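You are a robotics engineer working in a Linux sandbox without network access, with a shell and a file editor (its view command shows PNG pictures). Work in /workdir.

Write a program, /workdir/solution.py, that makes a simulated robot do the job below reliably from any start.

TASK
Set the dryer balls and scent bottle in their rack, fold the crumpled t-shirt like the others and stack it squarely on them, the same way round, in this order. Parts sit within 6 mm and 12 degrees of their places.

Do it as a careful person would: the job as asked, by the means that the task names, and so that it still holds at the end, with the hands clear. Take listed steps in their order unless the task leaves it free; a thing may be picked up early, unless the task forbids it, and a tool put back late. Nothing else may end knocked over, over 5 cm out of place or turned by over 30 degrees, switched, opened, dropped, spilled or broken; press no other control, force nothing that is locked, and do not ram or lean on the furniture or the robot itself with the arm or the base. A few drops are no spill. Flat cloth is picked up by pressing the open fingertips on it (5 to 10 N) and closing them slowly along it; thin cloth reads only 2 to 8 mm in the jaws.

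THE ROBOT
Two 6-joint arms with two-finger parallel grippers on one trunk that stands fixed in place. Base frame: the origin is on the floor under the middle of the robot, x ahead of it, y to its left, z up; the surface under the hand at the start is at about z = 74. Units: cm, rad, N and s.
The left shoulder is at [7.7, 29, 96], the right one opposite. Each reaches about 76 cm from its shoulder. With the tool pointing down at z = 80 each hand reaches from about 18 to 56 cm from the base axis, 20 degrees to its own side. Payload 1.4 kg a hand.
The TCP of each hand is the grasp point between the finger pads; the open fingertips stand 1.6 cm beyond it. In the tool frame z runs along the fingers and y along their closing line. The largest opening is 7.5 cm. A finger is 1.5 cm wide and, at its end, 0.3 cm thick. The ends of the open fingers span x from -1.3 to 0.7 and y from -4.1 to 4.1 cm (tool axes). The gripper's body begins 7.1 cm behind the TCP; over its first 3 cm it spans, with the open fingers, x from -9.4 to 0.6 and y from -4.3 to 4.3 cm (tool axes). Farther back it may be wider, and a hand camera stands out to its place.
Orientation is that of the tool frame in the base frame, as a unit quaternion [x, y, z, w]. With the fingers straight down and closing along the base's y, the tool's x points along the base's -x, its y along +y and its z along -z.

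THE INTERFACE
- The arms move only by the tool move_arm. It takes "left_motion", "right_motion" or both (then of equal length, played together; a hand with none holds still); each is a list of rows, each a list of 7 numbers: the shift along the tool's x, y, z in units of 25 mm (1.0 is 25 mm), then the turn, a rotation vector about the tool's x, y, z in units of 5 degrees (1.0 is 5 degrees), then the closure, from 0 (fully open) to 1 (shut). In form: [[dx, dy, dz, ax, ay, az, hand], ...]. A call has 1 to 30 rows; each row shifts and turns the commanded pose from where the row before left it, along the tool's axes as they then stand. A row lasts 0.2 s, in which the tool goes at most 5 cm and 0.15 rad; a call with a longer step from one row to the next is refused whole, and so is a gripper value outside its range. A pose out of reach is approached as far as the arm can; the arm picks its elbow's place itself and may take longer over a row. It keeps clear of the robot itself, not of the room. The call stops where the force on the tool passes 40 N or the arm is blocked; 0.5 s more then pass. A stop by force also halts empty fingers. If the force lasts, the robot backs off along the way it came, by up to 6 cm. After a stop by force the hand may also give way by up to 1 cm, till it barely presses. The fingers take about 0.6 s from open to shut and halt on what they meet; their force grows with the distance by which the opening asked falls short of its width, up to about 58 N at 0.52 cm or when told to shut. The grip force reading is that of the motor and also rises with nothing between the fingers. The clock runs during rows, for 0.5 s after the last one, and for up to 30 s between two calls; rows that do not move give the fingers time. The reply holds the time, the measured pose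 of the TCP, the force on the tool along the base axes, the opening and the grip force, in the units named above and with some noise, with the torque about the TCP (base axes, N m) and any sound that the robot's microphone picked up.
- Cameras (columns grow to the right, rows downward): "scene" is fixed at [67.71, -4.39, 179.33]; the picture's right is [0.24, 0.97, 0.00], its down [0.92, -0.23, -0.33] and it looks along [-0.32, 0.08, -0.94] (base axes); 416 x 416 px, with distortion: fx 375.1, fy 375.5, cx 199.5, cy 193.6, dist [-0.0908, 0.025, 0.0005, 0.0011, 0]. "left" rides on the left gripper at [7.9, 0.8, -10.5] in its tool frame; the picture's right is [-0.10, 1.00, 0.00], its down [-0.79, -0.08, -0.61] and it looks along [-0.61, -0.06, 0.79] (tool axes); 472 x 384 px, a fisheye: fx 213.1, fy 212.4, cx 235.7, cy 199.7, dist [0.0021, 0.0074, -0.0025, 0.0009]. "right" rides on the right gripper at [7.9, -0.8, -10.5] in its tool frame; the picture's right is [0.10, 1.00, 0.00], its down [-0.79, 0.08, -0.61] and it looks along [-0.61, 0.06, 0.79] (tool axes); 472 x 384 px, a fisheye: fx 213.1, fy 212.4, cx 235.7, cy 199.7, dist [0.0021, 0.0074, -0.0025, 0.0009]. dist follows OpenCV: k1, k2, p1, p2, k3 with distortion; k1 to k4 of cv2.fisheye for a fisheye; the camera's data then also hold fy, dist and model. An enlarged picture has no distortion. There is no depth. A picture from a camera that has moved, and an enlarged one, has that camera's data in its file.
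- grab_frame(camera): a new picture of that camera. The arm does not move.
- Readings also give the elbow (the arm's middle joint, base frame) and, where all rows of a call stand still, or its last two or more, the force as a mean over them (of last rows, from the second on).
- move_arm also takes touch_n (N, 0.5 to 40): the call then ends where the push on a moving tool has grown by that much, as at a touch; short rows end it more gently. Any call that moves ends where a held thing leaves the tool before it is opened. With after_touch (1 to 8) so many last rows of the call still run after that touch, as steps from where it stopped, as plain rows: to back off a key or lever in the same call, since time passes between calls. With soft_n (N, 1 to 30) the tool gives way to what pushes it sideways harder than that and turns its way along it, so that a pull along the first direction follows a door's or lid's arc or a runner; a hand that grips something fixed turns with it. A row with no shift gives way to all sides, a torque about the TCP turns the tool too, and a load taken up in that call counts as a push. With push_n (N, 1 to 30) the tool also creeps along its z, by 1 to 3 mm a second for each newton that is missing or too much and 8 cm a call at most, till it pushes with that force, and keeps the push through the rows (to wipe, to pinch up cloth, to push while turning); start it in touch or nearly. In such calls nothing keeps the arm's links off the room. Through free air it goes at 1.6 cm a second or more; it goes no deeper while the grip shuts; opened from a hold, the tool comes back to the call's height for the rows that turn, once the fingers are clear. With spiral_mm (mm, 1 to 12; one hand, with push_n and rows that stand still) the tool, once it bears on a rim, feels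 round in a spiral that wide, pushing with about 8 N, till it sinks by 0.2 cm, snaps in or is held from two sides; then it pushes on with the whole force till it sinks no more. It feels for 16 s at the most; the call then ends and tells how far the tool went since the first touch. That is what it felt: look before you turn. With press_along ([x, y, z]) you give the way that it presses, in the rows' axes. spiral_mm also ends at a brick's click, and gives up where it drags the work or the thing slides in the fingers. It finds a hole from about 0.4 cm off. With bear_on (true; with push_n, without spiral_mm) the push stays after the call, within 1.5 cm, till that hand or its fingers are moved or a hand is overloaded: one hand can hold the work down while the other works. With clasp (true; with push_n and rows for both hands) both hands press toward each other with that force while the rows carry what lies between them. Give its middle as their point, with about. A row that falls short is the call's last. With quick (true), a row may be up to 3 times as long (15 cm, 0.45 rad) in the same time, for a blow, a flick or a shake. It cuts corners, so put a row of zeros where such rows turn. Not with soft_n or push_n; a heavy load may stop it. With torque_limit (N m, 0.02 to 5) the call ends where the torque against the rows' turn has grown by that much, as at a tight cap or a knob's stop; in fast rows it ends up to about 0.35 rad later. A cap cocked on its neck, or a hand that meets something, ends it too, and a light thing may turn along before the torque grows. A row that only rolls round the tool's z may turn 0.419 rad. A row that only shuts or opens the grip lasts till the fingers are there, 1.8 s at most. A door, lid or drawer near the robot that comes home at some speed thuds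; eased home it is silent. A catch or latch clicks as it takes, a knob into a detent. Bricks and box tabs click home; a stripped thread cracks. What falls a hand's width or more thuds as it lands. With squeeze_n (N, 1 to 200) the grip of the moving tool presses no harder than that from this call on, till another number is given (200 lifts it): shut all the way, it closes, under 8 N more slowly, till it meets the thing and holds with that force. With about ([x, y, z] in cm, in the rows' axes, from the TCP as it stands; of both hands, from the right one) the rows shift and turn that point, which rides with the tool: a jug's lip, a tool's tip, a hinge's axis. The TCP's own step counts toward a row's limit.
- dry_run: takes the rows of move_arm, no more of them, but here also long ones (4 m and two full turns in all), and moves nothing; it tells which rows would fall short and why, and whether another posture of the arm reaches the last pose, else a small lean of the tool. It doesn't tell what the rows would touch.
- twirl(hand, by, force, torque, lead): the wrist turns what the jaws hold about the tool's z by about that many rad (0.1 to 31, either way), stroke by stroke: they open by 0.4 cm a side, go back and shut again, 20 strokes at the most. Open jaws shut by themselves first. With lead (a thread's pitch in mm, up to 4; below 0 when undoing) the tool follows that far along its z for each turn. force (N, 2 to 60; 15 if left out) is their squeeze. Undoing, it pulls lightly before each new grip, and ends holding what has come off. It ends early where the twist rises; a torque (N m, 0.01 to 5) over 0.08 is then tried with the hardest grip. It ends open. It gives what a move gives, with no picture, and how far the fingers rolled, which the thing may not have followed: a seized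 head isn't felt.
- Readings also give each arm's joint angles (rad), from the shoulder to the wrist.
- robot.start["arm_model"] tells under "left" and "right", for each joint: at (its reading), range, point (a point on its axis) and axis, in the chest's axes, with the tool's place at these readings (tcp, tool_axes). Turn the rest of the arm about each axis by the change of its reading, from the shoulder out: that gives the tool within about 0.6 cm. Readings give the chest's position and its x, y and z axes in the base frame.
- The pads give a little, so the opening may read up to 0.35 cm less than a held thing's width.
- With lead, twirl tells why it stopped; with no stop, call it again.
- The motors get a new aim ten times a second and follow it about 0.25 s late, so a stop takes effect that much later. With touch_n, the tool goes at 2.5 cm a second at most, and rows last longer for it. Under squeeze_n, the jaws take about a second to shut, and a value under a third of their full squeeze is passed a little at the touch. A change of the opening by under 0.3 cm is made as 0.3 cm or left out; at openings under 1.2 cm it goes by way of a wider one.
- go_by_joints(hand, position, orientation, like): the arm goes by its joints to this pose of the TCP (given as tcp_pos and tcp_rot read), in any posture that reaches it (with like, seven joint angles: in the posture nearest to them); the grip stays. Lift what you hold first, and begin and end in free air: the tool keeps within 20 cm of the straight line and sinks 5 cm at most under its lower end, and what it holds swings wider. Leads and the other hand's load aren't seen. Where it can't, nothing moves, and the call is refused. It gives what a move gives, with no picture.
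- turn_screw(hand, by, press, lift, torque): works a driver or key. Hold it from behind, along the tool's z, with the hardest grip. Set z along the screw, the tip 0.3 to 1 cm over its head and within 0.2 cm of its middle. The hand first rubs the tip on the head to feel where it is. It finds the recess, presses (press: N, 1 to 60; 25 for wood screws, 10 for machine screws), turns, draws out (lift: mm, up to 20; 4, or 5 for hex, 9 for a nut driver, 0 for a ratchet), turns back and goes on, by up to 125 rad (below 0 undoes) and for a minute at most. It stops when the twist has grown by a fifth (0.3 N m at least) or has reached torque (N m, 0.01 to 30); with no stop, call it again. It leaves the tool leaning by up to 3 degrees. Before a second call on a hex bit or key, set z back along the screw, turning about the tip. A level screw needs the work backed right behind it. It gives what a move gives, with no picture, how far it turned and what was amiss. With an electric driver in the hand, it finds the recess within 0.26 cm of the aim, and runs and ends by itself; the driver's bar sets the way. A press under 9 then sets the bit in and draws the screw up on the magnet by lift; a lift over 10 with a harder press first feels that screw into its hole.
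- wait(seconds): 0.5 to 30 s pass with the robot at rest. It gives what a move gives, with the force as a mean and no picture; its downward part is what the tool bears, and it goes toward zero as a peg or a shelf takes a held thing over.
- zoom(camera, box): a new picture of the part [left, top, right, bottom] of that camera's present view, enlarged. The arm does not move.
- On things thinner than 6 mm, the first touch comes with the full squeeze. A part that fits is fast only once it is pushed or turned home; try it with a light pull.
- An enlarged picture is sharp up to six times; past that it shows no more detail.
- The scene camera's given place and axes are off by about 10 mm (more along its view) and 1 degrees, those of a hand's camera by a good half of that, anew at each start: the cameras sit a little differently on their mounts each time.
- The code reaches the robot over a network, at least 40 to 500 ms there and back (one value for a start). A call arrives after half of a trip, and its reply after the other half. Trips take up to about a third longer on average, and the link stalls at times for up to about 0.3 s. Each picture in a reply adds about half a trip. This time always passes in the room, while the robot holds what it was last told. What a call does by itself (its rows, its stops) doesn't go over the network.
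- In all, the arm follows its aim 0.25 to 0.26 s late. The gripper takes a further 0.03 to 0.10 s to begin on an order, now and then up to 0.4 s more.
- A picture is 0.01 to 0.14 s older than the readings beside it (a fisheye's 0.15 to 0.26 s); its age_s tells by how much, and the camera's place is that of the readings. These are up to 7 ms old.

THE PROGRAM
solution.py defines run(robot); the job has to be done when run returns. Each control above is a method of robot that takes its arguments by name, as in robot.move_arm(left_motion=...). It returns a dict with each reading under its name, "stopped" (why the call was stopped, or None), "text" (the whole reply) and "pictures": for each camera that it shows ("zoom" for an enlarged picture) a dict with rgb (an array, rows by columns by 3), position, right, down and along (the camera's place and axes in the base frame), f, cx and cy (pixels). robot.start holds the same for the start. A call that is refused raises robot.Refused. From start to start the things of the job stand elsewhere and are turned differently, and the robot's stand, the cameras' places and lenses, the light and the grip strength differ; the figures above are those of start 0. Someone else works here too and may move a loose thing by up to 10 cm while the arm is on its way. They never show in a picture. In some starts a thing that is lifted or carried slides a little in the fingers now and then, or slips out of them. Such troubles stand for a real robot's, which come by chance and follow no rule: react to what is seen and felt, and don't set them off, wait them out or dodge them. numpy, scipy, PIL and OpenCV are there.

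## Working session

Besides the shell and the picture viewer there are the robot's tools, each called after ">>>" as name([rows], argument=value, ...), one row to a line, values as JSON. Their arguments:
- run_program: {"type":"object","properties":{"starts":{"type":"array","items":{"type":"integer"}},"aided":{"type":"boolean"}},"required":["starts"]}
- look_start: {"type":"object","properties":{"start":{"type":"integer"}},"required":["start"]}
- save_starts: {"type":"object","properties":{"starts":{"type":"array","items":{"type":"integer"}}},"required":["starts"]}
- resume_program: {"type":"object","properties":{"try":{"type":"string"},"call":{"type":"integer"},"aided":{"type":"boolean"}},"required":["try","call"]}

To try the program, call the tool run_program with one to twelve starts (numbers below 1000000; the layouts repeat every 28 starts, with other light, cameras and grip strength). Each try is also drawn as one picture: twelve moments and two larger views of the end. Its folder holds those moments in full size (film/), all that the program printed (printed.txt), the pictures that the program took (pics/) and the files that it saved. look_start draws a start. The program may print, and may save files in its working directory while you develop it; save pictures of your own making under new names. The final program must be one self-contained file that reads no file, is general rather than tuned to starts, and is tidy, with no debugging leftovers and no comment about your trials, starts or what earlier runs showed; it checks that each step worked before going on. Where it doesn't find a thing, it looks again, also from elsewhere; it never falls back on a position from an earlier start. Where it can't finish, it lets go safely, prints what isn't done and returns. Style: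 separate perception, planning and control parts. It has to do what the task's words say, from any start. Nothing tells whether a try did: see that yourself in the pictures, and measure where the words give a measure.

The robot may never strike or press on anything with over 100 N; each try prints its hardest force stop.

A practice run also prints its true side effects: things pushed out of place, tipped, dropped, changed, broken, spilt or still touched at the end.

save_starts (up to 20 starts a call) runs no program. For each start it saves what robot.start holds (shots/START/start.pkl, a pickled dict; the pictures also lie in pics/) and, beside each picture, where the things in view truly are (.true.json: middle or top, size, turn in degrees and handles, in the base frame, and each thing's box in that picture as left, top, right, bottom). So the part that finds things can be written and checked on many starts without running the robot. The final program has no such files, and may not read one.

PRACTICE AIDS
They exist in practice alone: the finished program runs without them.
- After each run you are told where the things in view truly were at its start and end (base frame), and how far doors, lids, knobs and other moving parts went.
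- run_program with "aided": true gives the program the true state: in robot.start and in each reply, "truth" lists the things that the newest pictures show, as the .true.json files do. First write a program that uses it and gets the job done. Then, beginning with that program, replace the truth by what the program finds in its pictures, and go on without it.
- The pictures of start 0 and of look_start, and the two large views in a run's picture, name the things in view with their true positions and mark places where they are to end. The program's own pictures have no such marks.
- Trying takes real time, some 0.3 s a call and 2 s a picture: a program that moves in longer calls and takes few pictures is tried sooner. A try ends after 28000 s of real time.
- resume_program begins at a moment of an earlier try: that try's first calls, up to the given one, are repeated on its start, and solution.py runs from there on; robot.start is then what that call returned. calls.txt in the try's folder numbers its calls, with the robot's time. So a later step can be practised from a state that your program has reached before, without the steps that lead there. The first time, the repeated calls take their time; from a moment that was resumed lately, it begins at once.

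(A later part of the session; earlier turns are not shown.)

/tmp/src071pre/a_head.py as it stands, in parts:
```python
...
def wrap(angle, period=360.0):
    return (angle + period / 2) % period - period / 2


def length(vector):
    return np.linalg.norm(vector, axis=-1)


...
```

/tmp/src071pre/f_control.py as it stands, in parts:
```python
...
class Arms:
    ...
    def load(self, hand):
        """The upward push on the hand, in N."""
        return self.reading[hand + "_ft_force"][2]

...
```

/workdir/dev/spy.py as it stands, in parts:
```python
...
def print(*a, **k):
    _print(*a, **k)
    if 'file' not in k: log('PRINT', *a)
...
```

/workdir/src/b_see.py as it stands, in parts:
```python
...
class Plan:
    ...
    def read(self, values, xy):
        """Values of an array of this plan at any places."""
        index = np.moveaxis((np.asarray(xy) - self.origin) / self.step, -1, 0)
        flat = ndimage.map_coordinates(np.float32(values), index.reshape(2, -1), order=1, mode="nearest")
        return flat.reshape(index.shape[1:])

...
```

```bash
cd /workdir; cat src/e_plan_cloth.py
```

```text
PINCH_TILTS = (0, 12, -12, 24, -24, 31, -31, 38, -38, 41)
PLANNED_EASINGS = easings(range(-20, 101, 4), (0, 12, 24), (0.0,))
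NEEDED_EASINGS = easings(range(-20, 101, 4), (0, 12, 24, 36), (0.0, 1.5, -1.5, 3.0, -3.0, 5.0, -5.0))
DIP = 5.0
HANG_Z = 116.0
HOIST = ((0.24, 0.1, 0.03), (0.48, 0.45, 0.15), (0.71, 0.8, 0.3), (0.93, 1.0, 0.45), (1.0, 1.0, 0.6), (1.0, 1.0, 1.0))
LAY_AWAY = ((-35.0, 110.5, 0), (-20.0, 88.5, 0), (-8.0, 79.7, 0), (0.0, 77.8, 0))
LAY_FAR_AWAY = ((-37.5, 124.5, 0), (-35.0, 120.0, 0), (-21.0, 106.5, 0), (-6.5, 91.5, 0), (-1.0, 83.0, 0), (0.0, 77.8, 0))
LAY_TOWARD = ((43.5, 112.0, 0), (34.5, 100.0, 0), (24.0, 90.0, 20), (11.5, 80.0, 25), (3.0, 75.5, 25))
NECK_LIFT = [(2.3, 79.0, 0.0), (0.5, 86.0, 0.3), (-0.5, 93.0, 0.3)]
SHAKE_WIDTH, SHOULDER_GRIP, NECK_GRIP = 35.0, 13.8, 7.2
SHOULDER_REACHES = (10.0, 8.5, 7.0)
CORNER_PULL, USUAL_BITE, BITE_DEPTH = np.array([0.6, 0.1]), 0.63, 6.0
HEAP_AREA, HEAP_DIRECTIONS = 450.0, (125.0, 192.0)
TRAIL, LAST_LEG, EDGE_TURN = 9.0, 20.0, 4.5

Pinch = namedtuple("Pinch", "score spot pose yaw tilt outward")
Waypoint = namedtuple("Waypoint", "point turn lean")
Hold = namedtuple("Hold", "name spots lay")


def fingertip(rot):
    """The point between the fingertips (tool axes) that meets the table first."""
    return FINGERTIP - (np.clip(5 * rot[2, 0], -1.0, 1.0), 0.0, 0.0)


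def pinch_options(hand, spot, outward, slack, obstacles, dip=DIP):
    """The ways for a hand to pinch cloth at a spot, closing along the direction outward, give or take slack.

    The outer finger dips, so that it gets under the cloth's edge."""
    out, options = at(unit(bearing(hand, spot)), 0.0), []
    for side, turn, tilt in itertools.product((-90, 90), range(-slack, slack + 1, 10), PINCH_TILTS):
        yaw = outward + side + turn
        rot = attitude(yaw, tilt * unit(yaw) - dip * unit(outward + turn))
        pose = Pose(spot - rot @ fingertip(rot), rot)
        if all(reachable(hand, shifted(pose, shift)) for shift in (0.7 * out - 2 * UP, 4 * UP - out, 4 * UP)):
            room = min(clearance(pose, 4.0, obstacles), 1.0)
            ease = 0.00035 * tilt ** 2 + 0.1 * max(0, tilt - 38) + 0.0006 * turn ** 2 + 0.001 * abs(wrap(yaw - bearing(hand, spot)))
            options += [Pinch(room - ease, spot, pose, yaw, tilt, outward + turn)] * int(room > -1.0)
    return options


def follow(hand, pinch, waypoints, obstacles, ways=PLANNED_EASINGS):
    """The poses that lead the pinched cloth through the waypoints, or None, and the mean strain of their easing.

    A waypoint without a lean keeps the tilt of the pinch; a lean that cannot be had is lessened."""
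    found = []
    for point, turn, lean in waypoints:
        yaw = pinch.yaw + turn
        lean = pinch.tilt * unit(yaw) if lean is None else lean
        leans = [lean] + [0.5 * lean, 0.0 * lean] * bool(lean.any())
        poses = ((strain + 15.0 * k, pose) for k, lean in enumerate(leans)
                 for strain, pose in eased(hand, point, yaw, lean, fingertip(pinch.pose.rot), ways))
        found.append(next(((strain, pose) for strain, pose in poses
                           if reachable(hand, pose, 0.05) and clearance(pose, 0.0, obstacles) > 0.5), None))
        if found[-1] is None:
            return None, math.inf
    return list(map(last, found)), np.mean(list(map(first, found)))


def carries(hand, options, waypoints, obstacles):
    """Scores, pinches and paths for the best of a hand's pinches with which it can follow its waypoints."""
    found = []
    for pinch in sorted(options, key=first, reverse=True)[:70]:
        poses, strain = follow(hand, pinch, waypoints, obstacles - (0.0, 0.0, 0.0, 1.0))
        if poses:
            found.append((pinch.score - 0.01 * strain, pinch, [pinch.pose] + poses))
    return found


def with_hops(hand, path):
    """A path that begins with each hand rising in its turn, as one does to pinch anew."""
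    return [raised(path[0], 5.0 * (hand == rising)) for rising in SIDE] + path


def plan_carries(options, waypoints, obstacles, count=6):
    """The best choices of a pinch for each hand, as scores, pinches and paths. Two arms had better keep apart."""
    hands = list(options)
    found = [carries(hand, options[hand], waypoints[hand], obstacles) for hand in hands] if all(options.values()) else [[]]
    if not all(found):
        return []
    scores = sum(np.ix_(*(list(map(first, choices)) for choices in found)))
    if len(hands) == 2:
        a, b = (np.array([[np.column_stack(arm_balls(hand, pose, HAND_CORNERS)) for pose in with_hops(hand, path)] for _, _, path in choices])
                for hand, choices in zip(hands, found))
        gaps = np.array([(length(one[:, :, None, :3] - b[:, :, None, :, :3]) - one[:, :, None, 3] - b[:, :, None, :, 3])
                         .min(axis=(1, 2, 3)) for one in a])
        scores = scores + 0.3 * np.minimum(gaps, 4.5) + 0.05 * np.minimum(gaps, 8.0)
    best = zip(*np.unravel_index(np.argsort(-scores, axis=None)[:3 * count:3], scores.shape))
    return [(scores[index], *({hand: choices[k][part] for hand, choices, k in zip(hands, found, index)} for part in (1, 2)))
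            for index in best]


def bar_frame(spots):
    """The frame between two pinched spots, with the left hand's on its left, and their distance."""
    way = (spots["left"] - spots["right"])[:2]
    return Frame((spots["left"] + spots["right"]) / 2, angle_of(way) - 90), length(way)


def bar_waypoints(stations, width, heading):
    """Both hands' waypoints for stations of frame, height and lean, from pinches made with the bar at this heading.

    On a short bar the hands lean apart."""
    splay = np.interp(width, (24.0, 32.0), (20.0, 0.0))
    return {hand: [Waypoint(at(frame.world((0.0, side * width / 2)), z), wrap(frame.heading - heading), (lean, -side * splay) @ frame.axes)
                   for frame, z, lean in stations] for hand, side in SIDE.items()}


def hoist_stations(start, goal, lay):
    """Stations that lift the bar from its start to where a lay into the goal frame begins."""
    way, turn = goal.world((lay[0][0], 0.0)) - start.origin, wrap(goal.heading - start.heading)
    rise = max(HANG_Z, lay[0][1]) - TABLE_Z
    return [(Frame(start.origin + moved * way, start.heading + turned * turn), TABLE_Z + risen * rise, 0) for risen, turned, moved in HOIST]


def lay_stations(goal, lay):
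    return [(Frame(goal.world((ahead, 0.0)), goal.heading), z, lean) for ahead, z, lean in lay]


def shoulder_lay(reach):
    """The lay that puts the collar in its place when the hands hold the shoulders so far from its tips."""
    return LAY_TOWARD[:1] + tuple((ahead + 0.45 * reach - 2.65, z, lean) for ahead, z, lean in LAY_TOWARD[1:])


def shoulder_spots(shirt, collar, reach):
    """The places on the shoulders that lie so far from the tips of the collar; the left hand's first, for a lay that ends face down."""
    spots = []
    for side in SIDE.values():
        tip = collar.world((0.0, 5.2 * side))
        misses = 3.0 * np.abs(length(shirt.rim - tip) - reach) + length(shirt.rim - tip - reach * unit(collar.heading + 58 * side))
        spots.append(shirt.rim[misses.argmin()])
    return spots[::-1] if shirt.face_up else spots


def body_holds(shirt, body):
    """The holds of a roughly open shirt that leave it face down, and those that leave it face up, the most promising first.

    A lay away from the robot turns the shirt over if it lies ahead of the hands."""
    def holds(name, lay, pairs):
        return [Hold(name, [shirt.nearest(body.world((ahead, across * side))) for ahead, across in pair], lay)
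                for pair in pairs for side in (1, -1)]

    def ends_face_up(hold):
        bar, _ = bar_frame(dict(zip(SIDE, hold.spots)))
        return shirt.face_up != (bar.local(shirt.centre)[0] > 0)

    hems = holds("hem", LAY_FAR_AWAY, [((45, left), (45, -18)) for left in (18, 10, 6)])
    hips = holds("hips", LAY_FAR_AWAY, [((left, 18), (right, -18)) for left, right in ((45, 34), (34, 45), (36, 36), (28, 38))])
    sides, flanks = (holds(name, LAY_AWAY, [pair[::order] for pair in pairs for order in (1, -1)]) for name, pairs in (
        ("side", [((14, 26), (45, 18)), ((14, 26), (35, 18))]), ("flank", [((5, 18), (30, 18)), ((3, 13), (24, 18))])))
    hems += holds("hem", LAY_AWAY, [((45, left), (45, -18)) for left in (18, 8)])
    waists = [] if shirt.face_up else holds("waist", LAY_AWAY, [((27, 18), (27, -18))])
    flanks = flanks if shirt.face_up == (abs(wrap(body.heading)) < 90.0) else []
    return list(itertools.filterfalse(ends_face_up, waists + hems + sides + hips + flanks)), list(filter(ends_face_up, sides + flanks))


def outer_spots(shirt, chance):
    """The corners of the shirt, and other places all round its rim."""
    return list(shirt.corners()), list(shirt.extremes(chance.uniform(0.0, 72.0) + np.arange(0.0, 360.0, 72.0)))


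def corner_holds(shirt, chance):
    """Holds at any two corners, rather neighbours and rather near ones; then such at other places of the rim.

    A bundle gets the short lay alone, for the long one might leave it out of reach."""
    holds, lays = [], (LAY_FAR_AWAY, LAY_AWAY) if shirt.area > HEAP_AREA else (LAY_AWAY,)
    for spots in outer_spots(shirt, chance):
        spots.sort(key=lambda spot: angle_of(spot - shirt.centre))
        pairs = [(skip + chance.uniform(0.0, 1.2) + 0.035 * (spot + spots[k - skip])[0], spot, spots[k - skip])
                 for skip in (1, 2) for k, spot in enumerate(spots) if skip < len(spots)]
        holds += [Hold("corners", sorted(pair, key=last, reverse=True), lay) for _, *pair in sorted(pairs, key=first) for lay in lays]
    return holds


def reversal_waypoints(corner, end):
    """A way that lifts the shirt by a corner and lays it down from right to left, so that this corner lies at the place end."""
    places = ((corner, 80.0), (corner, 95.0), (end - (0.0, 38.0), 114.0), (end - (0.0, 18.0), 93.0), (end, 77.0))
    return [Waypoint(at(place, z), 0.0, None) for place, z in places]


def stretched_sleeve(grip):
    """Where a place on a sleeve's upper edge (in the shirt's frame) lies when the sleeve is spread out."""
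    side = np.sign(grip[1])
    way = (grip[0], side * grip[1] - 5.2)
    return ((0.0, 5.2) + min(length(way) - 0.7, 20.3) * unit(max(angle_of(way), 57.0))) * (1, side)


def flap_waypoints(start, end, lift, drop):
    """An arc that turns a flap over and ends by drop above the cloth."""
    lift = min(lift, 0.42 * length(end - start))
    return [Waypoint(at(start + (end - start) * (1 - math.cos(math.pi * share)) / 2,
                        TABLE_Z + 0.6 + lift * math.sin(math.pi * share) + drop * share), 0.0, None)
            for share in (0.2, 0.4, 0.6, 0.8, 1.0)]


def crease_pull(points, held, crease):
    """How to move the held edge of a flap so that its crease, now through the points, comes to lie at this distance from the axis."""
    middle = points.mean(axis=0)
    ahead, across = (points - middle).T
    slope = ahead @ across / (ahead @ ahead + 40.0)
    now = middle[1] + slope * (held[0] - middle[0])
    return np.clip(1.7 * np.array([slope * (held[1] - now), crease - now]), (-2.5, -3.5), (2.5, 3.5))


def neck_grips(strip, frame, wider):
    """Where each hand takes the neck end of the strip (in its frame): beside the collar, short of the rounded corner."""
    backward, grips = Frame(frame.origin, frame.heading + 180), {}
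    for hand, side in SIDE.items():
        across = side * (np.clip(side * strip.sides(frame, 4.5)[int(side > 0)] - 1.7, 5.6, NECK_GRIP) + wider)
        grips[hand] = (0.9 - strip.end(backward, -across), across)
    return grips


def neck_waypoints(frame, grips, stations):
    """Both hands' waypoints at the neck, for stations of distance along the shirt, height and share of the wrist's turn."""
    return {hand: [Waypoint(at(frame.world((ahead, grips[hand][1] - 0.1 * side)), z), 10.0 * side * share, None)
                   for ahead, z, share in stations] for hand, side in SIDE.items()}


def half_fold_stations(end):
    """The arc that carries the raised neck over the fold, down to so far along the shirt."""
    arc = [(end - 20.5 + 20.0 * math.sin(angle), 75.5 + 18.0 * math.cos(angle), 0.3 + 0.55 * math.sin(angle))
           for angle in np.radians([10, 30, 55, 75])]
    return arc + [(end, 76.0, 1.0)]


def drag_waypoints(package, grip, pile, direction):
    """A way that draws a folded shirt by a grip at its corner onto the pile. Its last leg comes from this direction of the pile's frame.

    The hand turns as the shirt trails behind it."""
    goal = grip + CORNER_PULL
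    x, y = goal + LAST_LEG * unit(direction)
    points = [at(package.world(grip), TABLE_Z + 2.0)]
    x0, y0 = pile.local(points[0])
    way = [(np.interp(across, (y + 4.0, max(y0, 30.0)), (x + 1.0, x0)), across, z)
           for across, z in ((24.0, 77.5), (16.0, 83.0), (y + 4.0, 86.5)) if across < y0 - 3.0]
    way += [(x, y, 87.0), (*(goal + 0.45 * LAST_LEG * unit(direction)), 84.0), (*goal, 80.0)]
    points += [at(pile.world(point[:2]), point[2]) for point in way]
    start = trail = package.heading + angle_of(grip)
    waypoints = [Waypoint(points[0], 0.0, np.zeros(2))]
        count = int(length(b - a) / 9.0) + 1
        for share in np.arange(1, count + 1) / count:
            for _ in range(10):
                trail += math.degrees(math.sin(math.radians(angle_of(b - a) - trail)) * length((b - a)[:2]) / (10 * count * TRAIL))
            waypoints.append(Waypoint(a + share * (b - a), trail - start, np.zeros(2)))
    return waypoints


def square_drag(package, grip, pile):
    """The way onto the pile at whose end the shirt lies square with it, though the pile's edge turns it a little."""
    ways = [drag_waypoints(package, grip, pile, direction) for direction in range(12, 50)]
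    log('   direction', 12 + np.argmin([abs(wrap(package.heading + way[-1].turn + EDGE_TURN - pile.heading)) for way in ways]))  #D
    return min(ways, key=lambda way: abs(wrap(package.heading + way[-1].turn + EDGE_TURN - pile.heading)))


class Site:
    """Chooses where on the table the shirt is laid: clear of the rack and the pile, in reach and in view."""

    def __init__(self, table, rack, pile, camera):
        self.table, self.rack, self.pile, self.camera = table, rack, pile, camera
        self.for_folding = self._best((20, 42), self._folding_margins)
        self.for_lay = {LAY_AWAY: self._best((46, 75), self._shaking_margins), LAY_FAR_AWAY: self._best((55, 78), self._drawing_margins)}
        self.middle = self.for_lay[LAY_AWAY][0].world((-14.0, 0.0))

    def suits(self, frame):
        """Whether a flat shirt can be folded where it lies."""
        grid = [(*f.origin, f.heading) for f in (frame, self.for_folding[0])]
        here, best = self._scores(np.array(grid), self._folding_margins)
        log('   suits %.1f %.1f' % (here, best))  #D
        return here > min(best, 0.0) - 3.5 and frame.origin[0] > self.table.near + 0.3

    @staticmethod
    def _scores(grid, margins):
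        """The softened least margin of each frame in a grid of x, y and heading."""
        c, s = (wave(np.radians(grid[:, 2:])) for wave in (np.cos, np.sin))

        def world(points):
            x, y = np.reshape(points, (-1, 2)).T
            return grid[:, None, :2] + np.stack([c * x - s * y, s * x + c * y], axis=-1)

        terms = np.array([term.min(axis=1) for term in margins(world)])
        return -1.5 * np.log(np.exp(-np.maximum(terms, -40) / 1.5).sum(axis=0)) - 0.015 * np.abs(wrap(grid[:, 2] - 5))

    def _best(self, x_range, margins):
        grid = np.moveaxis(np.mgrid[x_range[0]:x_range[1]:1.5, -48:20:1.5, -30:61:5], 0, -1).reshape(-1, 3)
        frames = []
        for index in np.argsort(-self._scores(grid, margins))[:600]:
            if len(frames) < 5 and all(length((grid[index] - (*f.origin, f.heading)) * (1, 1, 0.3)) > 3.0 for f in frames):
                if not frames: log('   site', grid[index], self._scores(grid[index:index + 1], margins))  #D
                frames.append(Frame(grid[index, :2], grid[index, 2]))
        return frames

    def _room(self, points):
        return np.minimum(self.rack.distance(points, RACK_SIZE), self.pile.distance(points, PILE_SIZE)) - 1.0

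    def _in_view(self, points):
        pixels = self.camera.pixels(at(points, TABLE_Z))
        return 0.3 * np.minimum(pixels, self.camera.lit.shape[::-1] - pixels).min(axis=-1) + 3.0

    def _shaking_margins(self, world):
        """For the frame in which a lay away from the robot ends."""
        cover = np.array([(x, y) for x in (-28, -19, -10, 0) for y in (-1, -0.5, 0, 0.5, 1)]) * (1, 21)
        cover[:5, 1] *= 0.55
        yield self._room(world(cover))
        yield self._in_view(world(cover))
        yield world([(-29, -8), (-29, 8)])[..., 0] - max(self.table.near + 1.0, 24.0)
        yield self.table.far - world(cover[-5:])[..., 0]
        for hand, side in SIDE.items():
            yield 67.5 - stretch(hand, world((0.0, side * SHAKE_WIDTH / 2)))
            yield world((LAY_AWAY[0][0], side * SHAKE_WIDTH / 2))[..., 0] - 25.0

    def _drawing_margins(self, world):
        """For the frame in which a lay ends that draws the shirt out lengthwise by its hem."""
        cover = SHIRT_COVER - (SHIRT_LENGTH, 0.0)
        yield self._room(world(cover)) + 1.0
        yield self._in_view(world(cover[::2]))
        yield 0.7 * (world(cover)[..., 0] - self.table.near - 1.0)
        yield self.table.far - world(cover)[..., 0]
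        for hand, side in SIDE.items():
            yield 2.0 * (69.0 - stretch(hand, world((0.0, side * BODY_HALF))))
            start = world((LAY_FAR_AWAY[0][0], side * BODY_HALF))
            yield np.minimum(start[..., 0] - 29.0, 68.0 - stretch(hand, start))

    def _folding_margins(self, world):
        """For the frame of the flat shirt."""
        yield self._room(world(SHIRT_COVER))
        yield self._in_view(world(SHIRT_COVER[::2]))
        yield world([(2.0, -NECK_GRIP), (2.0, NECK_GRIP)])[..., 0] - 26.0
        yield 2.0 * (world(SHOULDER_LINE)[..., 0] - self.table.near - 2.0)
        yield self.table.far - world(SHIRT_COVER[::2])[..., 0]
        for side in (1, -1):
            flap = world([(38.0, 15.0 * side), (38.0, 0.0)])
            yield np.max([((65.5, 69.5) - stretch(hand, flap)).min(axis=1, keepdims=True) for hand in SIDE], axis=0)
        for hand, side in SIDE.items():
            yield 73.0 - stretch(hand, world((LAY_TOWARD[0][0], side * SHOULDER_GRIP)))
            yield 66.0 - stretch(hand, world([(31.0, side * NECK_GRIP), (2.0, side * NECK_GRIP)]))
```

```bash
cd /workdir; cat dev/t95.py; sed -n 1,60p dev/t94.py; cat dev/build.sh; cat src/*.py | grep -v '#D$' | awk '{n=length($0); if(n>120) c[int(n/5)*5]++} END{for(k in c) print k, c[k]}' | sort -n
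```

```text
exec(open('/workdir/dev/lib.py').read())
from collections import defaultdict
D=pickle.load(open('/tmp/states.pkl','rb'))
def sil(d):
    P=Plan.__new__(Plan); P.step=.25; P.origin=d['origin']; P.seen=d['seen']; P.light,P.warm,P.green=(np.float32(d[k]) for k in ('light','warm','green'))
    P.xy=P.place(np.moveaxis(np.indices(P.seen.shape),0,-1)); return Silhouette(P,d['mask'])
if __name__=='__main__':
  T=defaultdict(list); avail=defaultdict(int)
  for d in D:
    if d['own'] is None: continue
    L=open('/workdir/runs/'+d['run'].replace('/','_start')+'/log.txt').read().split('\n'); i=L.index(d['line'].rstrip('\n'))
    hold=None; spots=None; nxt=None; bad=False
    for l in L[i+1:]:
        if re.search(r'^\d+ +[\d.]+ shirt \[',l): nxt=l; break
        m=re.search(r'  hold (\w+) (\w+)',l); hold=m[1] if m else hold
        m=re.search(r"pinch \{'left': \(array\(\[(.*?)\]\).*'right': \(array\(\[(.*?)\]\)",l)
        if m: spots=[np.array(m[k].split(','),float) for k in (1,2)]
        bad|='PRINT' in l
    if hold!='corners' or spots is None or nxt is None or bad: continue
    s=sil(d); names=['H0','H1','S0','S1','N']; pts=np.vstack([d['own'],d['neck']])[:,:2]
    lab=[]
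    for p in spots:
        dist=length(pts-p)-np.array([0,0,2,2,3]); lab.append(names[dist.argmin()] if dist.min()<4.5 else '--')
    a,b=sorted(lab); kind=a[0]+b[0]+('' if '-' in a+b or 'N' in a+b or a[0]==b[0] else 'same' if a[1]==b[1] else 'diag')
    m=re.search(r'area (\d+) collar \[(.*?)\] (-?\d+) ([\d.]+) body \[(.*?)\] (-?\d+) ([\d.]+)',nxt)
    T[kind].append((int(m[1]),float(m[4]),float(m[7])))
    vis=s.depth(pts)<2.5
    avail['n']+=1; avail['HH']+=vis[0]&vis[1]; avail['HS']+=(vis[0]&vis[2])|(vis[1]&vis[3]); avail['N']+=vis[4]; avail['any']+=vis[0]&vis[1]|(vis[0]&vis[2])|(vis[1]&vis[3]); avail['SS']+=vis[2]&vis[3]
  for k,v in sorted(T.items()):
    v=np.array(v); print(k,len(v),'area %.0f'%v[:,0].mean(),'>1050: %.2f'%(v[:,0]>1050).mean(),'recognised %.2f'%((v[:,1]<.2)|(v[:,2]<1.35)).mean())
  print(dict(avail)); print(D[0]['own'],D[0]['neck'])
# dataset of silhouettes with the true neck
exec(open('/workdir/dev/lib.py').read())
import os
from multiprocessing import Pool
def job(f):
    r=f.split('/')[3].replace('_start','/'); out=[]
    try: V=views(r)
    except Exception: return out
    pile=None; k=0; last_=None
    for l in open(f):
        m=re.search(r' pile \[(.*?)\] ([-\d.]+) match',l)
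        if m: pile=Frame(np.array(m[1].split(),float),float(m[2]))
        if not re.search(r'^\d+ +[\d.]+ shirt \[',l): continue
        k+=1
        m=re.search(r'shirt \[(.*?)\] area (\d+)',l); c=np.array(m[1].split(),float); area=int(m[2])
        if area<750 or pile is None or (last_ is not None and length(c-last_[0])<0.2 and abs(area-last_[1])<5): continue
        last_=(c,area); call=int(l.split()[0])
        ks=[n for n in V if n<=call and V[n][1]['tool'] is None]; n=max(ks); _,d,wood,truth=V[n]
        p=cam.loadpic(cam.picfile(r,n)); v=View(p,wood); vars(v).update(d)
        t=next((t for t in truth if 'lies_open' in t),None)
        s=find_shirt(v,c,33,pile)
        if s is None: continue
        P=s.plan
        out.append(dict(run=r,k=k-1,origin=P.origin,light=np.float16(P.light),warm=np.float16(P.warm),green=np.float16(P.green),seen=P.seen,mask=s.mask,
            neck=None if t is None else np.array(t['neck']),own=None if t is None else np.array(t['own_corners']),line=l))
    return out
fs=sorted(glob.glob('/workdir/runs/06[0-3]*/log.txt')+glob.glob('/workdir/runs/07*/log.txt'))
with Pool(2) as p: D=sum(p.map(job,fs,1),[])
pickle.dump(D,open('/tmp/states.pkl','wb')); print(len(D),sum(d['neck'] is not None for d in D))
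rows=[]
for d in D:
    if d['neck'] is None: continue
    m=re.search(r'area (\d+) collar \[(.*?)\] (-?\d+) ([\d.]+) body \[(.*?)\] (-?\d+) ([\d.]+) (True|False)',d['line'])
    if not m: continue
    rows.append((int(m[1]),float(m[4]),length(np.array(m[2].split(),float)-d['neck'][:2]),float(m[7]),length(np.array(m[5].split(),float)-d['neck'][:2])))
R=np.array(rows)
for a,b in ((0,.15),(.15,.2),(.2,.25),(.25,.3),(.3,.35),(.35,1)):
    s=(R[:,1]>=a)&(R[:,1]<b); print('collar',a,b,s.sum(),'hit<5 %.2f'%(R[s,2]<5).mean(),' big:',(s&(R[:,0]>1000)).sum(),'%.2f'%(R[s&(R[:,0]>1000),2]<5).mean())
for a,b in ((0,1),(1,1.2),(1.2,1.35),(1.35,1.5),(1.5,1.7),(1.7,2),(2,4)):
    s=(R[:,3]>=a)&(R[:,3]<b)&(R[:,1]>=.2); print('body',a,b,s.sum(),'hit<7 %.2f'%(R[s,4]<7).mean())
#!/bin/bash
# build.sh [extra dev files]: concatenates the source parts into solution.py
cd /workdir; cat src/*.py $(for f in "$@"; do echo dev/$f; done) > solution.py; python3 -m py_compile solution.py; date
120 35
125 33
130 24
135 10
140 8
145 2
```

```bash
cd /workdir; cat > dev/t97.py <<'EOF'
exec(open('/workdir/dev/lib.py').read())
D=pickle.load(open('/tmp/states.pkl','rb'))
rows=[]
for d in D:
    if d['neck'] is None: continue
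    m=re.search(r'area (\d+) collar \[(.*?)\] (-?\d+) ([\d.]+) body \[(.*?)\] (-?\d+) ([\d.]+) (True|False)',d['line'])
    if not m: continue
    rows.append((int(m[1]),float(m[4]),length(np.array(m[2].split(),float)-d['neck'][:2]),float(m[7]),wrap(float(m[3])),d['k']))
R=np.array(rows)
nb=R[:,3]>=1.35
for name,sel in (('near',np.abs(R[:,4])<70),('near-left',(R[:,4]<10)&(R[:,4]>-100)),('side',(np.abs(R[:,4])>=70)&(np.abs(R[:,4])<110)),('far',np.abs(R[:,4])>=110),('first',R[:,5]<=2)):
  print(name)
  for a,b in ((.2,.25),(.25,.3),(.3,.35),(.35,.45),(.45,1)):
    s=(R[:,1]>=a)&(R[:,1]<b)&sel&nb; big=s&(R[:,0]>950)
    print('  ',a,b,s.sum(),(R[s,2]<5).sum(),' big:',big.sum(),(R[big,2]<5).sum())
EOF
python dev/t97.py; python dev/sp.py 072 2>/dev/null | sed -n 1,200p | cut -c1-200 | grep -A60 1008 | head -80
```

```text
near
   0.2 0.25 8 4  big: 4 1
   0.25 0.3 11 3  big: 1 1
   0.3 0.35 19 1  big: 9 1
   0.35 0.45 23 1  big: 11 1
   0.45 1 1 0  big: 0 0
near-left
   0.2 0.25 6 3  big: 3 1
   0.25 0.3 8 3  big: 1 0
   0.3 0.35 18 1  big: 6 1
   0.35 0.45 18 1  big: 9 1
   0.45 1 2 0  big: 1 0
side
   0.2 0.25 5 4  big: 4 3
   0.25 0.3 11 2  big: 4 0
   0.3 0.35 19 0  big: 11 0
   0.35 0.45 14 0  big: 4 0
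   0.45 1 2 0  big: 1 0
far
   0.2 0.25 1 0  big: 1 0
   0.25 0.3 10 1  big: 4 1
   0.3 0.35 16 1  big: 5 1
   0.35 0.45 23 0  big: 9 0
   0.45 1 0 0  big: 0 0
first
   0.2 0.25 0 0  big: 0 0
   0.25 0.3 2 0  big: 0 0
   0.3 0.35 1 0  big: 0 0
   0.35 0.45 4 0  big: 2 0
   0.45 1 0 0  big: 0 0
== 1003 >309/.42/2.6 heaSp>1167/.06/1.3 Sp>1382/.08/0.5 Sp>1428/.07/0.6  F428 halfb[stop] half pkg[size.]>312/.16/2.5^ corSpt>445/.28/2.6 corSpt>1008/.33/1.4 corL>845/.39/2.0 corL>978/.34/1.8 corL>924
== 1004 >330/.32/2.6 heaSp>1000/.20/1.5 corLt>929/.34/1.7^ corL>1032/.32/1.3 SSSsidSp>1118/.09/1.1^ SSSsidSp>1107/.09/1.4 Sp>1334/.07/0.5   F510 half pkg over-1.0[Done.]
== 1005 >318/.34/2.6 heaSp>1192/.08/1.1 Sp>1402/.08/0.6   F357 half! pkg over-1.0[Done.]
== 1006 >333/.31/2.5 heaSp>1025/.11/1.6 Sp>1305/.16/0.3   F283 half pkg over-0.4[Done.]
== 1007 >318/.34/2.6 heaSp>1203/.07/1.0 Sp>1413/.10/0.3  F343 half pkg[collar not in the midd]>405/.39/2.5^ corSpt>514/.34/2.4 corLt>894/.36/1.8 corL>938/.37/2.0^ corL>1007/.42/1.2 waiSpt>888/.39/1.9 
== 1008 >318/.35/2.6 heaSp>1050/.31/1.3 corLt>906/.37/1.9^ corL>930/.36/1.8 corL>964/.26/1.8^ corLt>881/.20/1.7 SSSSSSsidSpt>893/.31/2.1^ corL>917/.33/1.8 corL>861/.24/1.6^ corL[nocloth]>875/.12/1.6^ 
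== 1009 >326/.33/2.5 heaSp>1064/.13/1.5 Sp>1348/.26/0.2   F319 half pkg over-0.4[Done.]
== 1010 >325/.34/2.6 heaSp>1157/.07/1.2 Sp>1404/.05/0.7   F317 half pkg over-0.8[Done.]
== 1011 >325/.32/2.5 heaSp>1159/.06/1.3 Sp>1380/.11/0.6 Sp>1424/.09/0.4  F390 half pkg[not smooth.]>418/.29/2.5^ corSpt>728/.31/2.8 corL>1343/.28/0.7 waiSp>947/.10/1.8 Sp>1335/.17/0.6 Sp>1447/.12/0.4 
```

```bash
cd /workdir; cat dev/spy.py; cat dev/resume.sh; cat dev/x_again.py; ls runs/072_start1007 | head -30; python dev/sp.py 072 2>/dev/null | grep -E '^== (1002|1003|1007|1008|1011)'
```

```text
import time, pickle
np.set_printoptions(precision=1, suppress=True, linewidth=200)
_LOG = open('log.txt', 'a'); _S = {'t': 0, 'truth': [], 'n': 0, 'cap': 2000, 'T0': time.time()}
def log(*a): print('%3d %5.1f' % (_S['n'], _S['t']), *a, file=_LOG, flush=True)
def tr(name, p):
    T = [np.array(t['centre']) for t in _S['truth'] if name in t['name']]
    return 'true-seen %s' % (min(T, key=lambda c: length(c - p)) - p) if T else ''
class Cap(BaseException): pass
class spy:
    def __init__(s, robot): s.r = robot; s.start = robot.start; s.Refused = robot.Refused
    def __getattr__(s, n):
        def call(**k):
            r = getattr(s.r, n)(**k); _S['n'] += 1; _S['t'] = r.get('time_s', _S['t'])
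            if _S['t'] > _S['cap']: raise Cap('cap')
            if r.get('pictures'): _S['truth'] = r.get('truth', [])
            return r
        return call
_print = print
def print(*a, **k):
    _print(*a, **k)
    if 'file' not in k: log('PRINT', *a)
def keep(view, wood):
    d = {k: v for k, v in vars(view).items() if k not in ('tone', 'lit')}
    if d['tool'] is not None: d['tool'] = tuple(d['tool'])
    pickle.dump((_S['n'], d, wood, _S['truth']), open('views.pkl', 'ab'))
def tb():
    R = [t for t in _S['truth'] if 'rack' in t['name']]; B = [t for t in _S['truth'] if 'bottle' in t['name']]
    if not R or not B: return ''
    c = np.array(B[0]['centre']); s = min((at(Frame(R[0]['centre'], R[0]['yaw'] + k).world(SOCKET), RACK_Z + 3.2) for k in (0, 180)), key=lambda p: length(p - c))
    return 'TRUE middle-socket %s tilt %s' % (c - s, B[0]['tilt'])
def _shirt(): return next((t for t in _S['truth'] if 'lies_open' in t), None)
def _pile(): return max((t for t in _S['truth'] if 'folded' in t['name'] and 'lies_open' not in t), key=lambda t: t['centre'][2], default=None)
def ts():
    t = _shirt()
    return 'TRUE c %s open %.2f neck %s top %.1f wall %.0f' % (np.array(t['centre']), t['lies_open'], np.array(t['neck']), t['top_z'], time.time() - _S['T0']) if t else ''
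def tp(F):
    t = _pile()
    return 'TRUE-seen %s %.1f' % (np.array(t['centre'][:2]) - F.origin, wrap(t['yaw'] + 90 - F.heading)) if t else ''
def te():
    t, p = _shirt(), _pile()
    if not t or not p: return ''
    F = Frame(p['centre'], p['yaw'] + 90)
    return 'ON PILE centre %s neck %s corners %s hem %s' % (F.local(t['centre']), F.local(t['neck']), F.local(t['corners']).ravel(), F.local(t['own_corners'][:2]).ravel())
def lit(x):
    if isinstance(x, Frame): return 'Frame(%r, %r)' % (x.origin.tolist(), x.heading)
    if isinstance(x, np.ndarray): return 'np.array(%r, %r).reshape(%r)' % (x.tolist(), x.dtype.name, x.shape)
    if isinstance(x, np.generic): return repr(x.item())
    if isinstance(x, dict): return '{%s}' % ', '.join('%r: %s' % (k, lit(v)) for k, v in x.items())
    if hasattr(x, '_fields'): return '%s(%s)' % (type(x).__name__, ', '.join(map(lit, x)))
    if isinstance(x, list): return '[%s]' % ', '.join(map(lit, x))
    if isinstance(x, tuple): return '(%s,)' % ', '.join(map(lit, x)) if x else '()'
    return repr(x)
def mark(name, f):
    skip = ('robot', 'reading', 'arms', 'eyes', 'place', 'hands', 'site', 'racking', 'scene_camera', 'chance')
    state = {k: {n: v for n, v in vars(o).items() if n not in skip} for k, o in dict(place=f.place, arms=f.arms, eyes=f.eyes, hands=f.hands, fold=f).items()}
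    open('marks.txt', 'a').write('%s %d %s\n' % (name, _S['n'], lit(state)))
def restore(robot, n, state):
    _S['n'] = n; robot = spy(robot); place = Workplace.__new__(Workplace); arms = place.arms = Arms.__new__(Arms); eyes = place.eyes = Eyes.__new__(Eyes)
    arms.robot = eyes.robot = robot; eyes.arms = arms; arms.reading = robot.wait(seconds=.5); eyes.scene_camera = View(robot.grab_frame(camera='scene')['pictures']['scene'])
    f = Folding(place, Racking(place)); place.bottle_axis, place.bottle_handled = UP, True
    for k, o in dict(place=place, arms=arms, eyes=eyes, hands=f.hands, fold=f).items(): vars(o).update(state[k])
    f.site = Site(place.table, place.rack, place.pile, eyes.scene())
    return f
_run = run
def run(robot):
    try: _run(robot)
    except (Exception, Cap) as e:
        import traceback; t = traceback.extract_tb(e.__traceback__); print('CRASH', repr(e), [(f.name, f.lineno) for f in t[-4:]])
#!/bin/bash
# resume.sh 045/14 mark[:k] 'python lines using f' : builds solution.py to go on from a mark
d=/workdir/runs/${1/\//_start}; m=${2%%:*}; k=1; [[ $2 == *:* ]] && k=${2##*:}
line=$(grep "^$m " $d/marks.txt | sed -n ${k}p); n=$(echo "$line" | cut -d' ' -f2)
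printf 'def run(robot):\n    f = restore(robot, %s, %s)\n    %s\n' "$n" "$(echo "$line" | cut -d' ' -f3-)" "$3" > /workdir/dev/x_resume.py
/workdir/dev/build.sh spy.py $4 x_resume.py; echo "try $(basename $d) call $n"


_fault, _first = stack_fault, {}
def stack_fault(bare, stacked, pile, size, duck):
    shift, fault = _fault(bare, stacked, pile, size, duck)
    if _first.setdefault('bare', bare) is bare:
        log('REAL fault %.1f' % fault)
        return shift, 5.0
    return shift, fault
calls.txt
film
film.png
log.txt
marks.txt
pics
printed.txt
solution.py
views.pkl
== 1002 >328/.29/2.5 heaSpt[short]>238/.42/2.7 heaSp[moved]>239/.42/2.7 heaSp[short]>239/.42/2.7 corSp>505/.22/2.3 corL[moved]>505/.22/2.3 corL[moved]>505/.22/2.3 corL>754/.34/2.1 corL>1016/.13/1.5^ SSSSSScorL>730/.39/2.2 corL>868/.33/2.1^ corL>710/.25/2.4 R>460/.24/2.9 corLt>1047/.36/1.5^ corL>988/.29/1.7 corL>830/.27/2.2 corL>1103/.39/1.2 waiSpt>1008/.08/1.4 Sp>1415/.05/0.5   F968 half pkg over0.3 over-0.5[Done.]
== 1003 >309/.42/2.6 heaSp>1167/.06/1.3 Sp>1382/.08/0.5 Sp>1428/.07/0.6  F428 halfb[stop] half pkg[size.]>312/.16/2.5^ corSpt>445/.28/2.6 corSpt>1008/.33/1.4 corL>845/.39/2.0 corL>978/.34/1.8 corL>924/.30/1.8 corL>900/.38/2.0 corLt>865/.33/1.9^ corL>1034/.24/1.4 R>472/.22/2.6^ corLt>721/.29/2.7 corLt>793/.34/1.8 corLt>591/.33/2.5^ corL>578/.35/2.4 corL>627/.29/2.8 T>652/.38/2.7 corL>503/.31/3.0 corL>554/.34/2.9 T>562/.40/2.9 corL>464/.29/2.9 R![stop][it could not be spread]>431/.34/2.9 corSp>612/.26/2.5 corL>1179/.12/1.2 Sp>1385/.18/0.4   F1625 half[short] pkg over-0.8[Done.]
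== 1007 >318/.34/2.6 heaSp>1203/.07/1.0 Sp>1413/.10/0.3  F343 half pkg[collar not in the midd]>405/.39/2.5^ corSpt>514/.34/2.4 corLt>894/.36/1.8 corL>938/.37/2.0^ corL>1007/.42/1.2 waiSpt>888/.39/1.9 corL>925/.33/1.8^ corLt>824/.29/1.8 corLt>858/.33/2.0^ R>480/.40/2.8 corLt>959/.31/1.9^ corLt>810/.32/2.2 corLt>818/.36/2.0^ corL>776/.33/2.2^ corL>1164/.19/0.5^ SSSflaSpt>1017/.17/1.2 SSSp[short]>1096/.16/1.1 SSSSSSsidSp>1166/.34/0.9^ sidSp>1219/.30/0.7 SSSR>471/.33/2.9 corL[it could not be spread]>1176/.25/1.0 SSSsidSp>1353/.13/0.4^ SSSsidSp[nocloth]>1361/.12/0.5^ SSSflaSpt>1191/.16/0.9 SSSSSSflaSpt>1012/.25/1.3^ corLt>904/.34/1.9 corLt>928/.29/1.7^ corL>617/.32/2.0 corL>1027/.36/1.1 waiSpt>890/.28/2.0 corL>1018/.33/1.5^ corL>794/.31/0.7  SSScorL[CRASH Cap('cap') [('tr]
== 1008 >318/.35/2.6 heaSp>1050/.31/1.3 corLt>906/.37/1.9^ corL>930/.36/1.8 corL>964/.26/1.8^ corLt>881/.20/1.7 SSSSSSsidSpt>893/.31/2.1^ corL>917/.33/1.8 corL>861/.24/1.6^ corL[nocloth]>875/.12/1.6^ SSSsidSp>1080/.20/1.5 corLt>910/.31/1.8^ corLt>856/.28/2.3 corLt>1031/.29/1.4^ corL>567/.22/2.0 corL>972/.38/1.4 corL>991/.26/1.6^ corLt>994/.28/1.6 corLt>929/.29/2.0^ R>499/.35/2.6 corL[it could not be spread]>957/.36/1.8 corL>1085/.35/1.4 corLt>964/.28/1.6^ corL>932/.38/1.8 corSpt>898/.26/1.7 corLt>974/.29/1.7 corLt>871/.33/1.9^ corLt>862/.34/1.8 corL>999/.29/1.8^ R>472/.37/2.9 corL>1044/.15/1.4^ SSSflaSpt>809/.23/2.4 corLt>566/.39/2.5^ corL![stop]>570/.39/2.4^ corL>868/.34/1.9 corL>659/.34/1.5 TT>706/.32/2.2 corL>1128/.38/1.3^ sidSpt>1048/.10/1.2 SSSSSSsidSp>1150/.21/0.9^ hemL[it could not be spread]>910/.32/1.8  corL[CRASH Cap('cap') [('tr]
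== 1011 >325/.32/2.5 heaSp>1159/.06/1.3 Sp>1380/.11/0.6 Sp>1424/.09/0.4  F390 half pkg[not smooth.]>418/.29/2.5^ corSpt>728/.31/2.8 corL>1343/.28/0.7 waiSp>947/.10/1.8 Sp>1335/.17/0.6 Sp>1447/.12/0.4  F699 half pkg over1.4 over0.7[it did not lie square ]>498/.31/2.4^ corL>741/.37/2.3^ corL>962/.36/1.7 corL>892/.33/2.0^ corLt>692/.39/2.7 corLt>762/.28/2.5^ corLt>628/.24/2.4 corL>690/.32/2.5 corL>1087/.41/1.4 R>542/.13/2.8 corLt>936/.28/1.8 corL>1028/.31/1.2^ SSSflaSpt>933/.12/1.8 SSSSSSsidSp>1015/.30/1.7^ corLt>684/.29/2.6 corLt>1026/.19/1.2^ SSSflaSp[short]>1026/.21/1.2^ SSSflaSpt>966/.25/1.6 R>408/.38/2.9 corSpt>921/.17/1.8 SSSSSSsidSp[it could not be spread]>1289/.14/0.5^ SSSsidSp>1343/.13/0.5 Sp>1390/.12/0.4   F1798 half pkg over-0.4[Done.]
```

```bash
cd /workdir; grep -h "Folding the shirt anew" runs/06[0-9]*/printed.txt runs/07*/printed.txt | sort | uniq -c | sort -rn; ls -d runs/06[0-9]* runs/07* | wc -l; grep -l "Folding the shirt anew" runs/06[0-9]*/printed.txt runs/07*/printed.txt
```

```text
     19 Folding the shirt anew: it could not be spread out.
     12 Folding the shirt anew: it did not lie square on the pile.
      4 Folding the shirt anew: size.
      3 Folding the shirt anew: it does not lie stretched out.
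      3 Folding the shirt anew: collar not in the middle.
      2 Folding the shirt anew: size, not square.
      2 Folding the shirt anew: size, collar not in the middle.
      2 Folding the shirt anew: it is too wide.
      1 Folding the shirt anew: taking the shirt off the pile did not work.
      1 Folding the shirt anew: size, not square, something sticks out, collar not in the middle.
      1 Folding the shirt anew: size, not square, not smooth.
      1 Folding the shirt anew: size, not square, collar not in the middle.
      1 Folding the shirt anew: size, not square, collar not in the middle, print.
      1 Folding the shirt anew: not square, something sticks out.
      1 Folding the shirt anew: not smooth.
72
runs/060_start11/printed.txt
runs/060_start13/printed.txt
runs/060_start18/printed.txt
runs/060_start2/printed.txt
runs/060_start20/printed.txt
runs/060_start22/printed.txt
runs/061_start11/printed.txt
runs/061_start13/printed.txt
runs/061_start15/printed.txt
runs/061_start25/printed.txt
runs/061_start27/printed.txt
runs/061_start5/printed.txt
runs/062_start1/printed.txt
runs/062_start11/printed.txt
runs/062_start12/printed.txt
runs/062_start14/printed.txt
runs/062_start17/printed.txt
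runs/062_start19/printed.txt
runs/062_start23/printed.txt
runs/062_start25/printed.txt
runs/062_start26/printed.txt
runs/062_start27/printed.txt
runs/062_start4/printed.txt
runs/062_start6/printed.txt
runs/063_start36/printed.txt
runs/063_start39/printed.txt
runs/063_start42/printed.txt
runs/063_start52/printed.txt
runs/071_start147/printed.txt
runs/071_start174/printed.txt
runs/071_start188/printed.txt
runs/072_start1003/printed.txt
runs/072_start1007/printed.txt
runs/072_start1008/printed.txt
runs/072_start1011/printed.txt
```

```bash
cd /workdir; cat dev/judge2.py; cat dev/lib.py; for s in 1003 1007 1011; do echo == $s; grep -nE "width|half|hem |package|jut|shut|PRINT" runs/072_start$s/log.txt | awk '/width/{f=1} f{print; n++} n>12{exit}' | cut -c1-170; grep -E "^(half|stack) " runs/072_start$s/marks.txt | cut -c1-12; done
```

```text
import sys
from lib import *
# judge2.py RUN : for each package the strip before the half fold, the package, and the stack
def topview(v, F, z, half=16, s=6, box=True, hx=None):
    hx=hx or half
    gx=(hx-(np.arange(int(2*hx*s))+.5)/s); gy=(half-(np.arange(int(2*half*s))+.5)/s); P=F.world(np.stack(np.meshgrid(gx,gy,indexing='ij'),-1)); uv=v.pixels(at(P,z)).astype(np.float32)
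    im=cv2.remap(v.rgb,uv[...,0],uv[...,1],cv2.INTER_CUBIC); im=(255*(im/255.)**.7).astype(np.uint8)
    for grow,c in ((0,(255,255,255)),(2.5,(255,0,0))) if box else ():
        a,b=np.array(PILE_SIZE)/2+grow; cv2.rectangle(im,(int((half-b)*s),int((hx-a)*s)),(int((half+b)*s),int((hx+a)*s)),c,1)
    return im
ims=[]; num=lambda s:list(map(float,re.findall(r'-?\d+\.?\d*',s)))
for f in sorted(sum((glob.glob('/workdir/runs/%s*/log.txt'%a.replace('/','_start')) for a in sys.argv[1:]),[])):
    r=f.split('/')[3].replace('_start','/'); col=None; pile=None
    for l in open(f):
        n=int(l.split()[0]) if l.split() and l.split()[0].isdigit() else 0
        if '   half [' in l:
            x,y,h=num(l.split('half')[1])[:3]; strip=topview(zoomview(r,n),Frame(Frame((x,y),h).world((22,0)),h),74.6,16,6,False,25)
        if ' package [' in l:
            x,y,h=num(l.split('package')[1])[:3]; col=np.vstack([strip,topview(zoomview(r,n),Frame((x,y),h),75.0),np.zeros((192,192,3),np.uint8)]); cv2.putText(col,r[4:],(4,14),0,.5,(255,255,0)); ims.append(col)
        if ' pile [' in l: x,y,h=num(l.split('pile')[1])[:3]; pile=Frame((x,y),h)
        if ' over [' in l: col[-192:]=topview(getview(r,n),pile,79.5)
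        if 'PRINT Folding the shirt anew' in l and col is not None and 'spread' not in l: cv2.putText(col,l.split('anew: ')[1][:18],(2,316),0,.5,(255,60,60)); col=None
cam.save('a',cam.grid(ims,min(len(ims),8 if len(ims)>10 else 10)))
import glob,numpy as np
np.set_printoptions(precision=2,suppress=True,linewidth=220)
for _f in sorted(glob.glob('/workdir/src/*.py')): exec(compile(open(_f).read(),_f,'exec'))
import cam,pickle,json,time
def show(plan,*marks,vals=None,s=1):
    L=np.stack([plan.light+plan.warm/3-plan.green/3,plan.light+plan.warm/3+plan.green*2/3,plan.light-plan.warm*2/3-plan.green/3],-1)+np.array([4.95,4.77,4.5])
    im=np.clip(np.exp(L),0,255).astype(np.uint8) if vals is None else np.repeat(np.uint8(np.clip(vals,0,1)*255)[...,None],3,-1)
    im[~plan.seen]//=3; im=cv2.resize(im,None,fx=s,fy=s)
    for k,m in enumerate(marks):
        for q in np.reshape(m,(-1,2)):
            i,j=((q-plan.origin)/plan.step+.5)*s; cv2.circle(im,(int(j),int(i)),2,[(255,0,0),(0,0,255),(255,255,0),(255,0,255)][k%4],-1)
    return im[::-1,::-1].copy()
def handview(i,e,h):
    s=cam.load(i); tool=Pose(np.array(s[h+'_tcp_pos']),Rotation.from_quat(s[h+'_tcp_rot']).as_matrix())
    v=View(s['pictures'][h]); ME=mount_error(v,tool); W=wood_tone(v)
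    tool=Pose(*e['pose'][h]); v=View(e['pic'],W); v.position=v.position+tool.rot@ME; v.tool=tool; v.opening=e['opening'][h]
    return v
def draw(v,rgb,*sets,s=2,box=None):
    im=cv2.resize((255*(rgb/255.)**.75).astype(np.uint8),None,fx=s,fy=s,interpolation=cv2.INTER_CUBIC)
    for k,P in enumerate(sets):
        for u in v.pixels(P).reshape(-1,2):
            if np.abs(u).max()<2000: cv2.circle(im,tuple(np.int32((u+.5)*s)),1,[(0,255,0),(255,0,0),(0,0,255)][k],-1)
    return im
log=lambda *a:None
def views(run):
    out={}; f=open('/workdir/runs/'+run.replace('/','_start')+'/views.pkl','rb')
    while True:
        try: r=pickle.load(f); out[r[0]]=r
        except EOFError: return out
def getview(run,call):
    V=views(run); n,d,wood,truth=V[max(k for k in V if k<=call)]; p=cam.loadpic(cam.picfile(run,n)); v=View(p,wood); vars(v).update(d); v.rgb=p['rgb']; v.truth=truth
    if v.tool is not None: v.tool=Pose(*v.tool)
    return v

def zoomview(run,call):
    V=views(run); return getview(run,max(k for k in V if k<=call and V[k][1]['tool'] is None and 'zoom' in cam.picfile(run,k)))
def looks(run): return [l for l in open('/workdir/runs/'+run.replace('/','_start')+'/log.txt') if re.search(r'^\d+ +[\d.]+ shirt \[',l)]
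== 1003
130:316 552.4    width -9.3 8.5
132:317 552.4    half [29.1 -7.7] 3.0 strip 37.3 [ 2.2  6.7  1.8 -7.2]
143:335 582.9    shut [0.14, 0.18]
145:336 584.9 PRINT Folding the shirt in half: the arm was stopped in row 5 (left hand): the held thing left the tool.
147:344 596.3    width -9.0 8.8
150:346 596.3    half [ 26.6 -10.4] 6.7 strip 37.7 [ 2.2  7.   1.7 -7.1]
161:365 628.2    shut [0.26, 0.18]
163:367 630.9    hem 25.3 aside 0.4 
165:373 643.9    jut 0.9 duck [-4.4  0.9] creases 0
166:373 643.9 package [47.9 -7.6] 7.7 size [21.7 16.6] fill 0.86 
167:373 643.9 PRINT Folding the shirt anew: size.
182:397 676.2    shut [0.3, 0.29]
196:416 714.3    shut [0.29, 0.22]
half 313 {'p
half 339 {'p
stack 370 {'
half 954 {'p
stack 990 {'
== 1007
116:299 442.6    width -9.6 8.1
118:300 442.6    half [ 26.3 -12.1] 8.2 strip 43.3 [ 0.9  6.3  2.7 -7.2]
131:329 480.8    shut [0.0, 0.24]
136:347 499.8    shut [0.26]
138:349 502.0    hem 29.4 aside -0.7 
140:355 513.8    jut 1.0 duck [-4.8  3.4] creases 2
141:355 513.8 package [ 47.3 -11.3] 6.7 size [22.5 20.5] fill 0.88 
142:355 513.8 PRINT Folding the shirt anew: collar not in the middle.
152:367 531.2    shut [0.22, 0.31]
170:402 580.6    shut [0.26, 0.34]
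184:442 643.2    shut [0.22, 0.22]
198:481 703.4    shut [0.26, 0.24]
212:522 762.4    shut [0.29, 0.24]
half 296 {'p
stack 352 {'
== 1011
128:336 481.8    width -9.5 9.2
130:337 481.8    half [32.7 -4. ] 3.2 strip 43.3 [ 1.9  7.1  2.3 -7.2]
141:354 505.6    shut [0.19, 0.19]
143:356 507.9    hem 30.3 aside -0.3 
145:362 519.6    jut 0.4 duck [-3.8  1.3] creases 15
146:362 519.6 package [54.1 -2.5] -3.3 size [22.8 20.4] fill 0.90 
147:362 519.6 PRINT Folding the shirt anew: not smooth.
160:384 543.7    shut [0.19, 0.19]
175:404 581.0    shut [0.24, 0.26]
188:424 614.3    shut [0.24, 0.24]
193:432 629.9    flat? hem [26.5 31.9 29.7 28.4 26.6] sides [ -2.8  -1.2  -7.4 -14.3  -9.3  -9.8  -0.3   4.8] area 947 [1.8 6.3 1.8 4.3 0.7]
202:442 647.2    shut [0.24, 0.24]
206:449 664.6    flat? hem [39.1 39.7 39.6 39.3 39.5] sides [0.7 1.  1.  1.  1.  0.9 1.  0.9] area 1335 [ 0.2  1.6  0.4 -0.2 -0.2]
half 333 {'p
stack 359 {'
half 531 {'p
stack 560 {'
half 1312 {'
stack 1340 {
```

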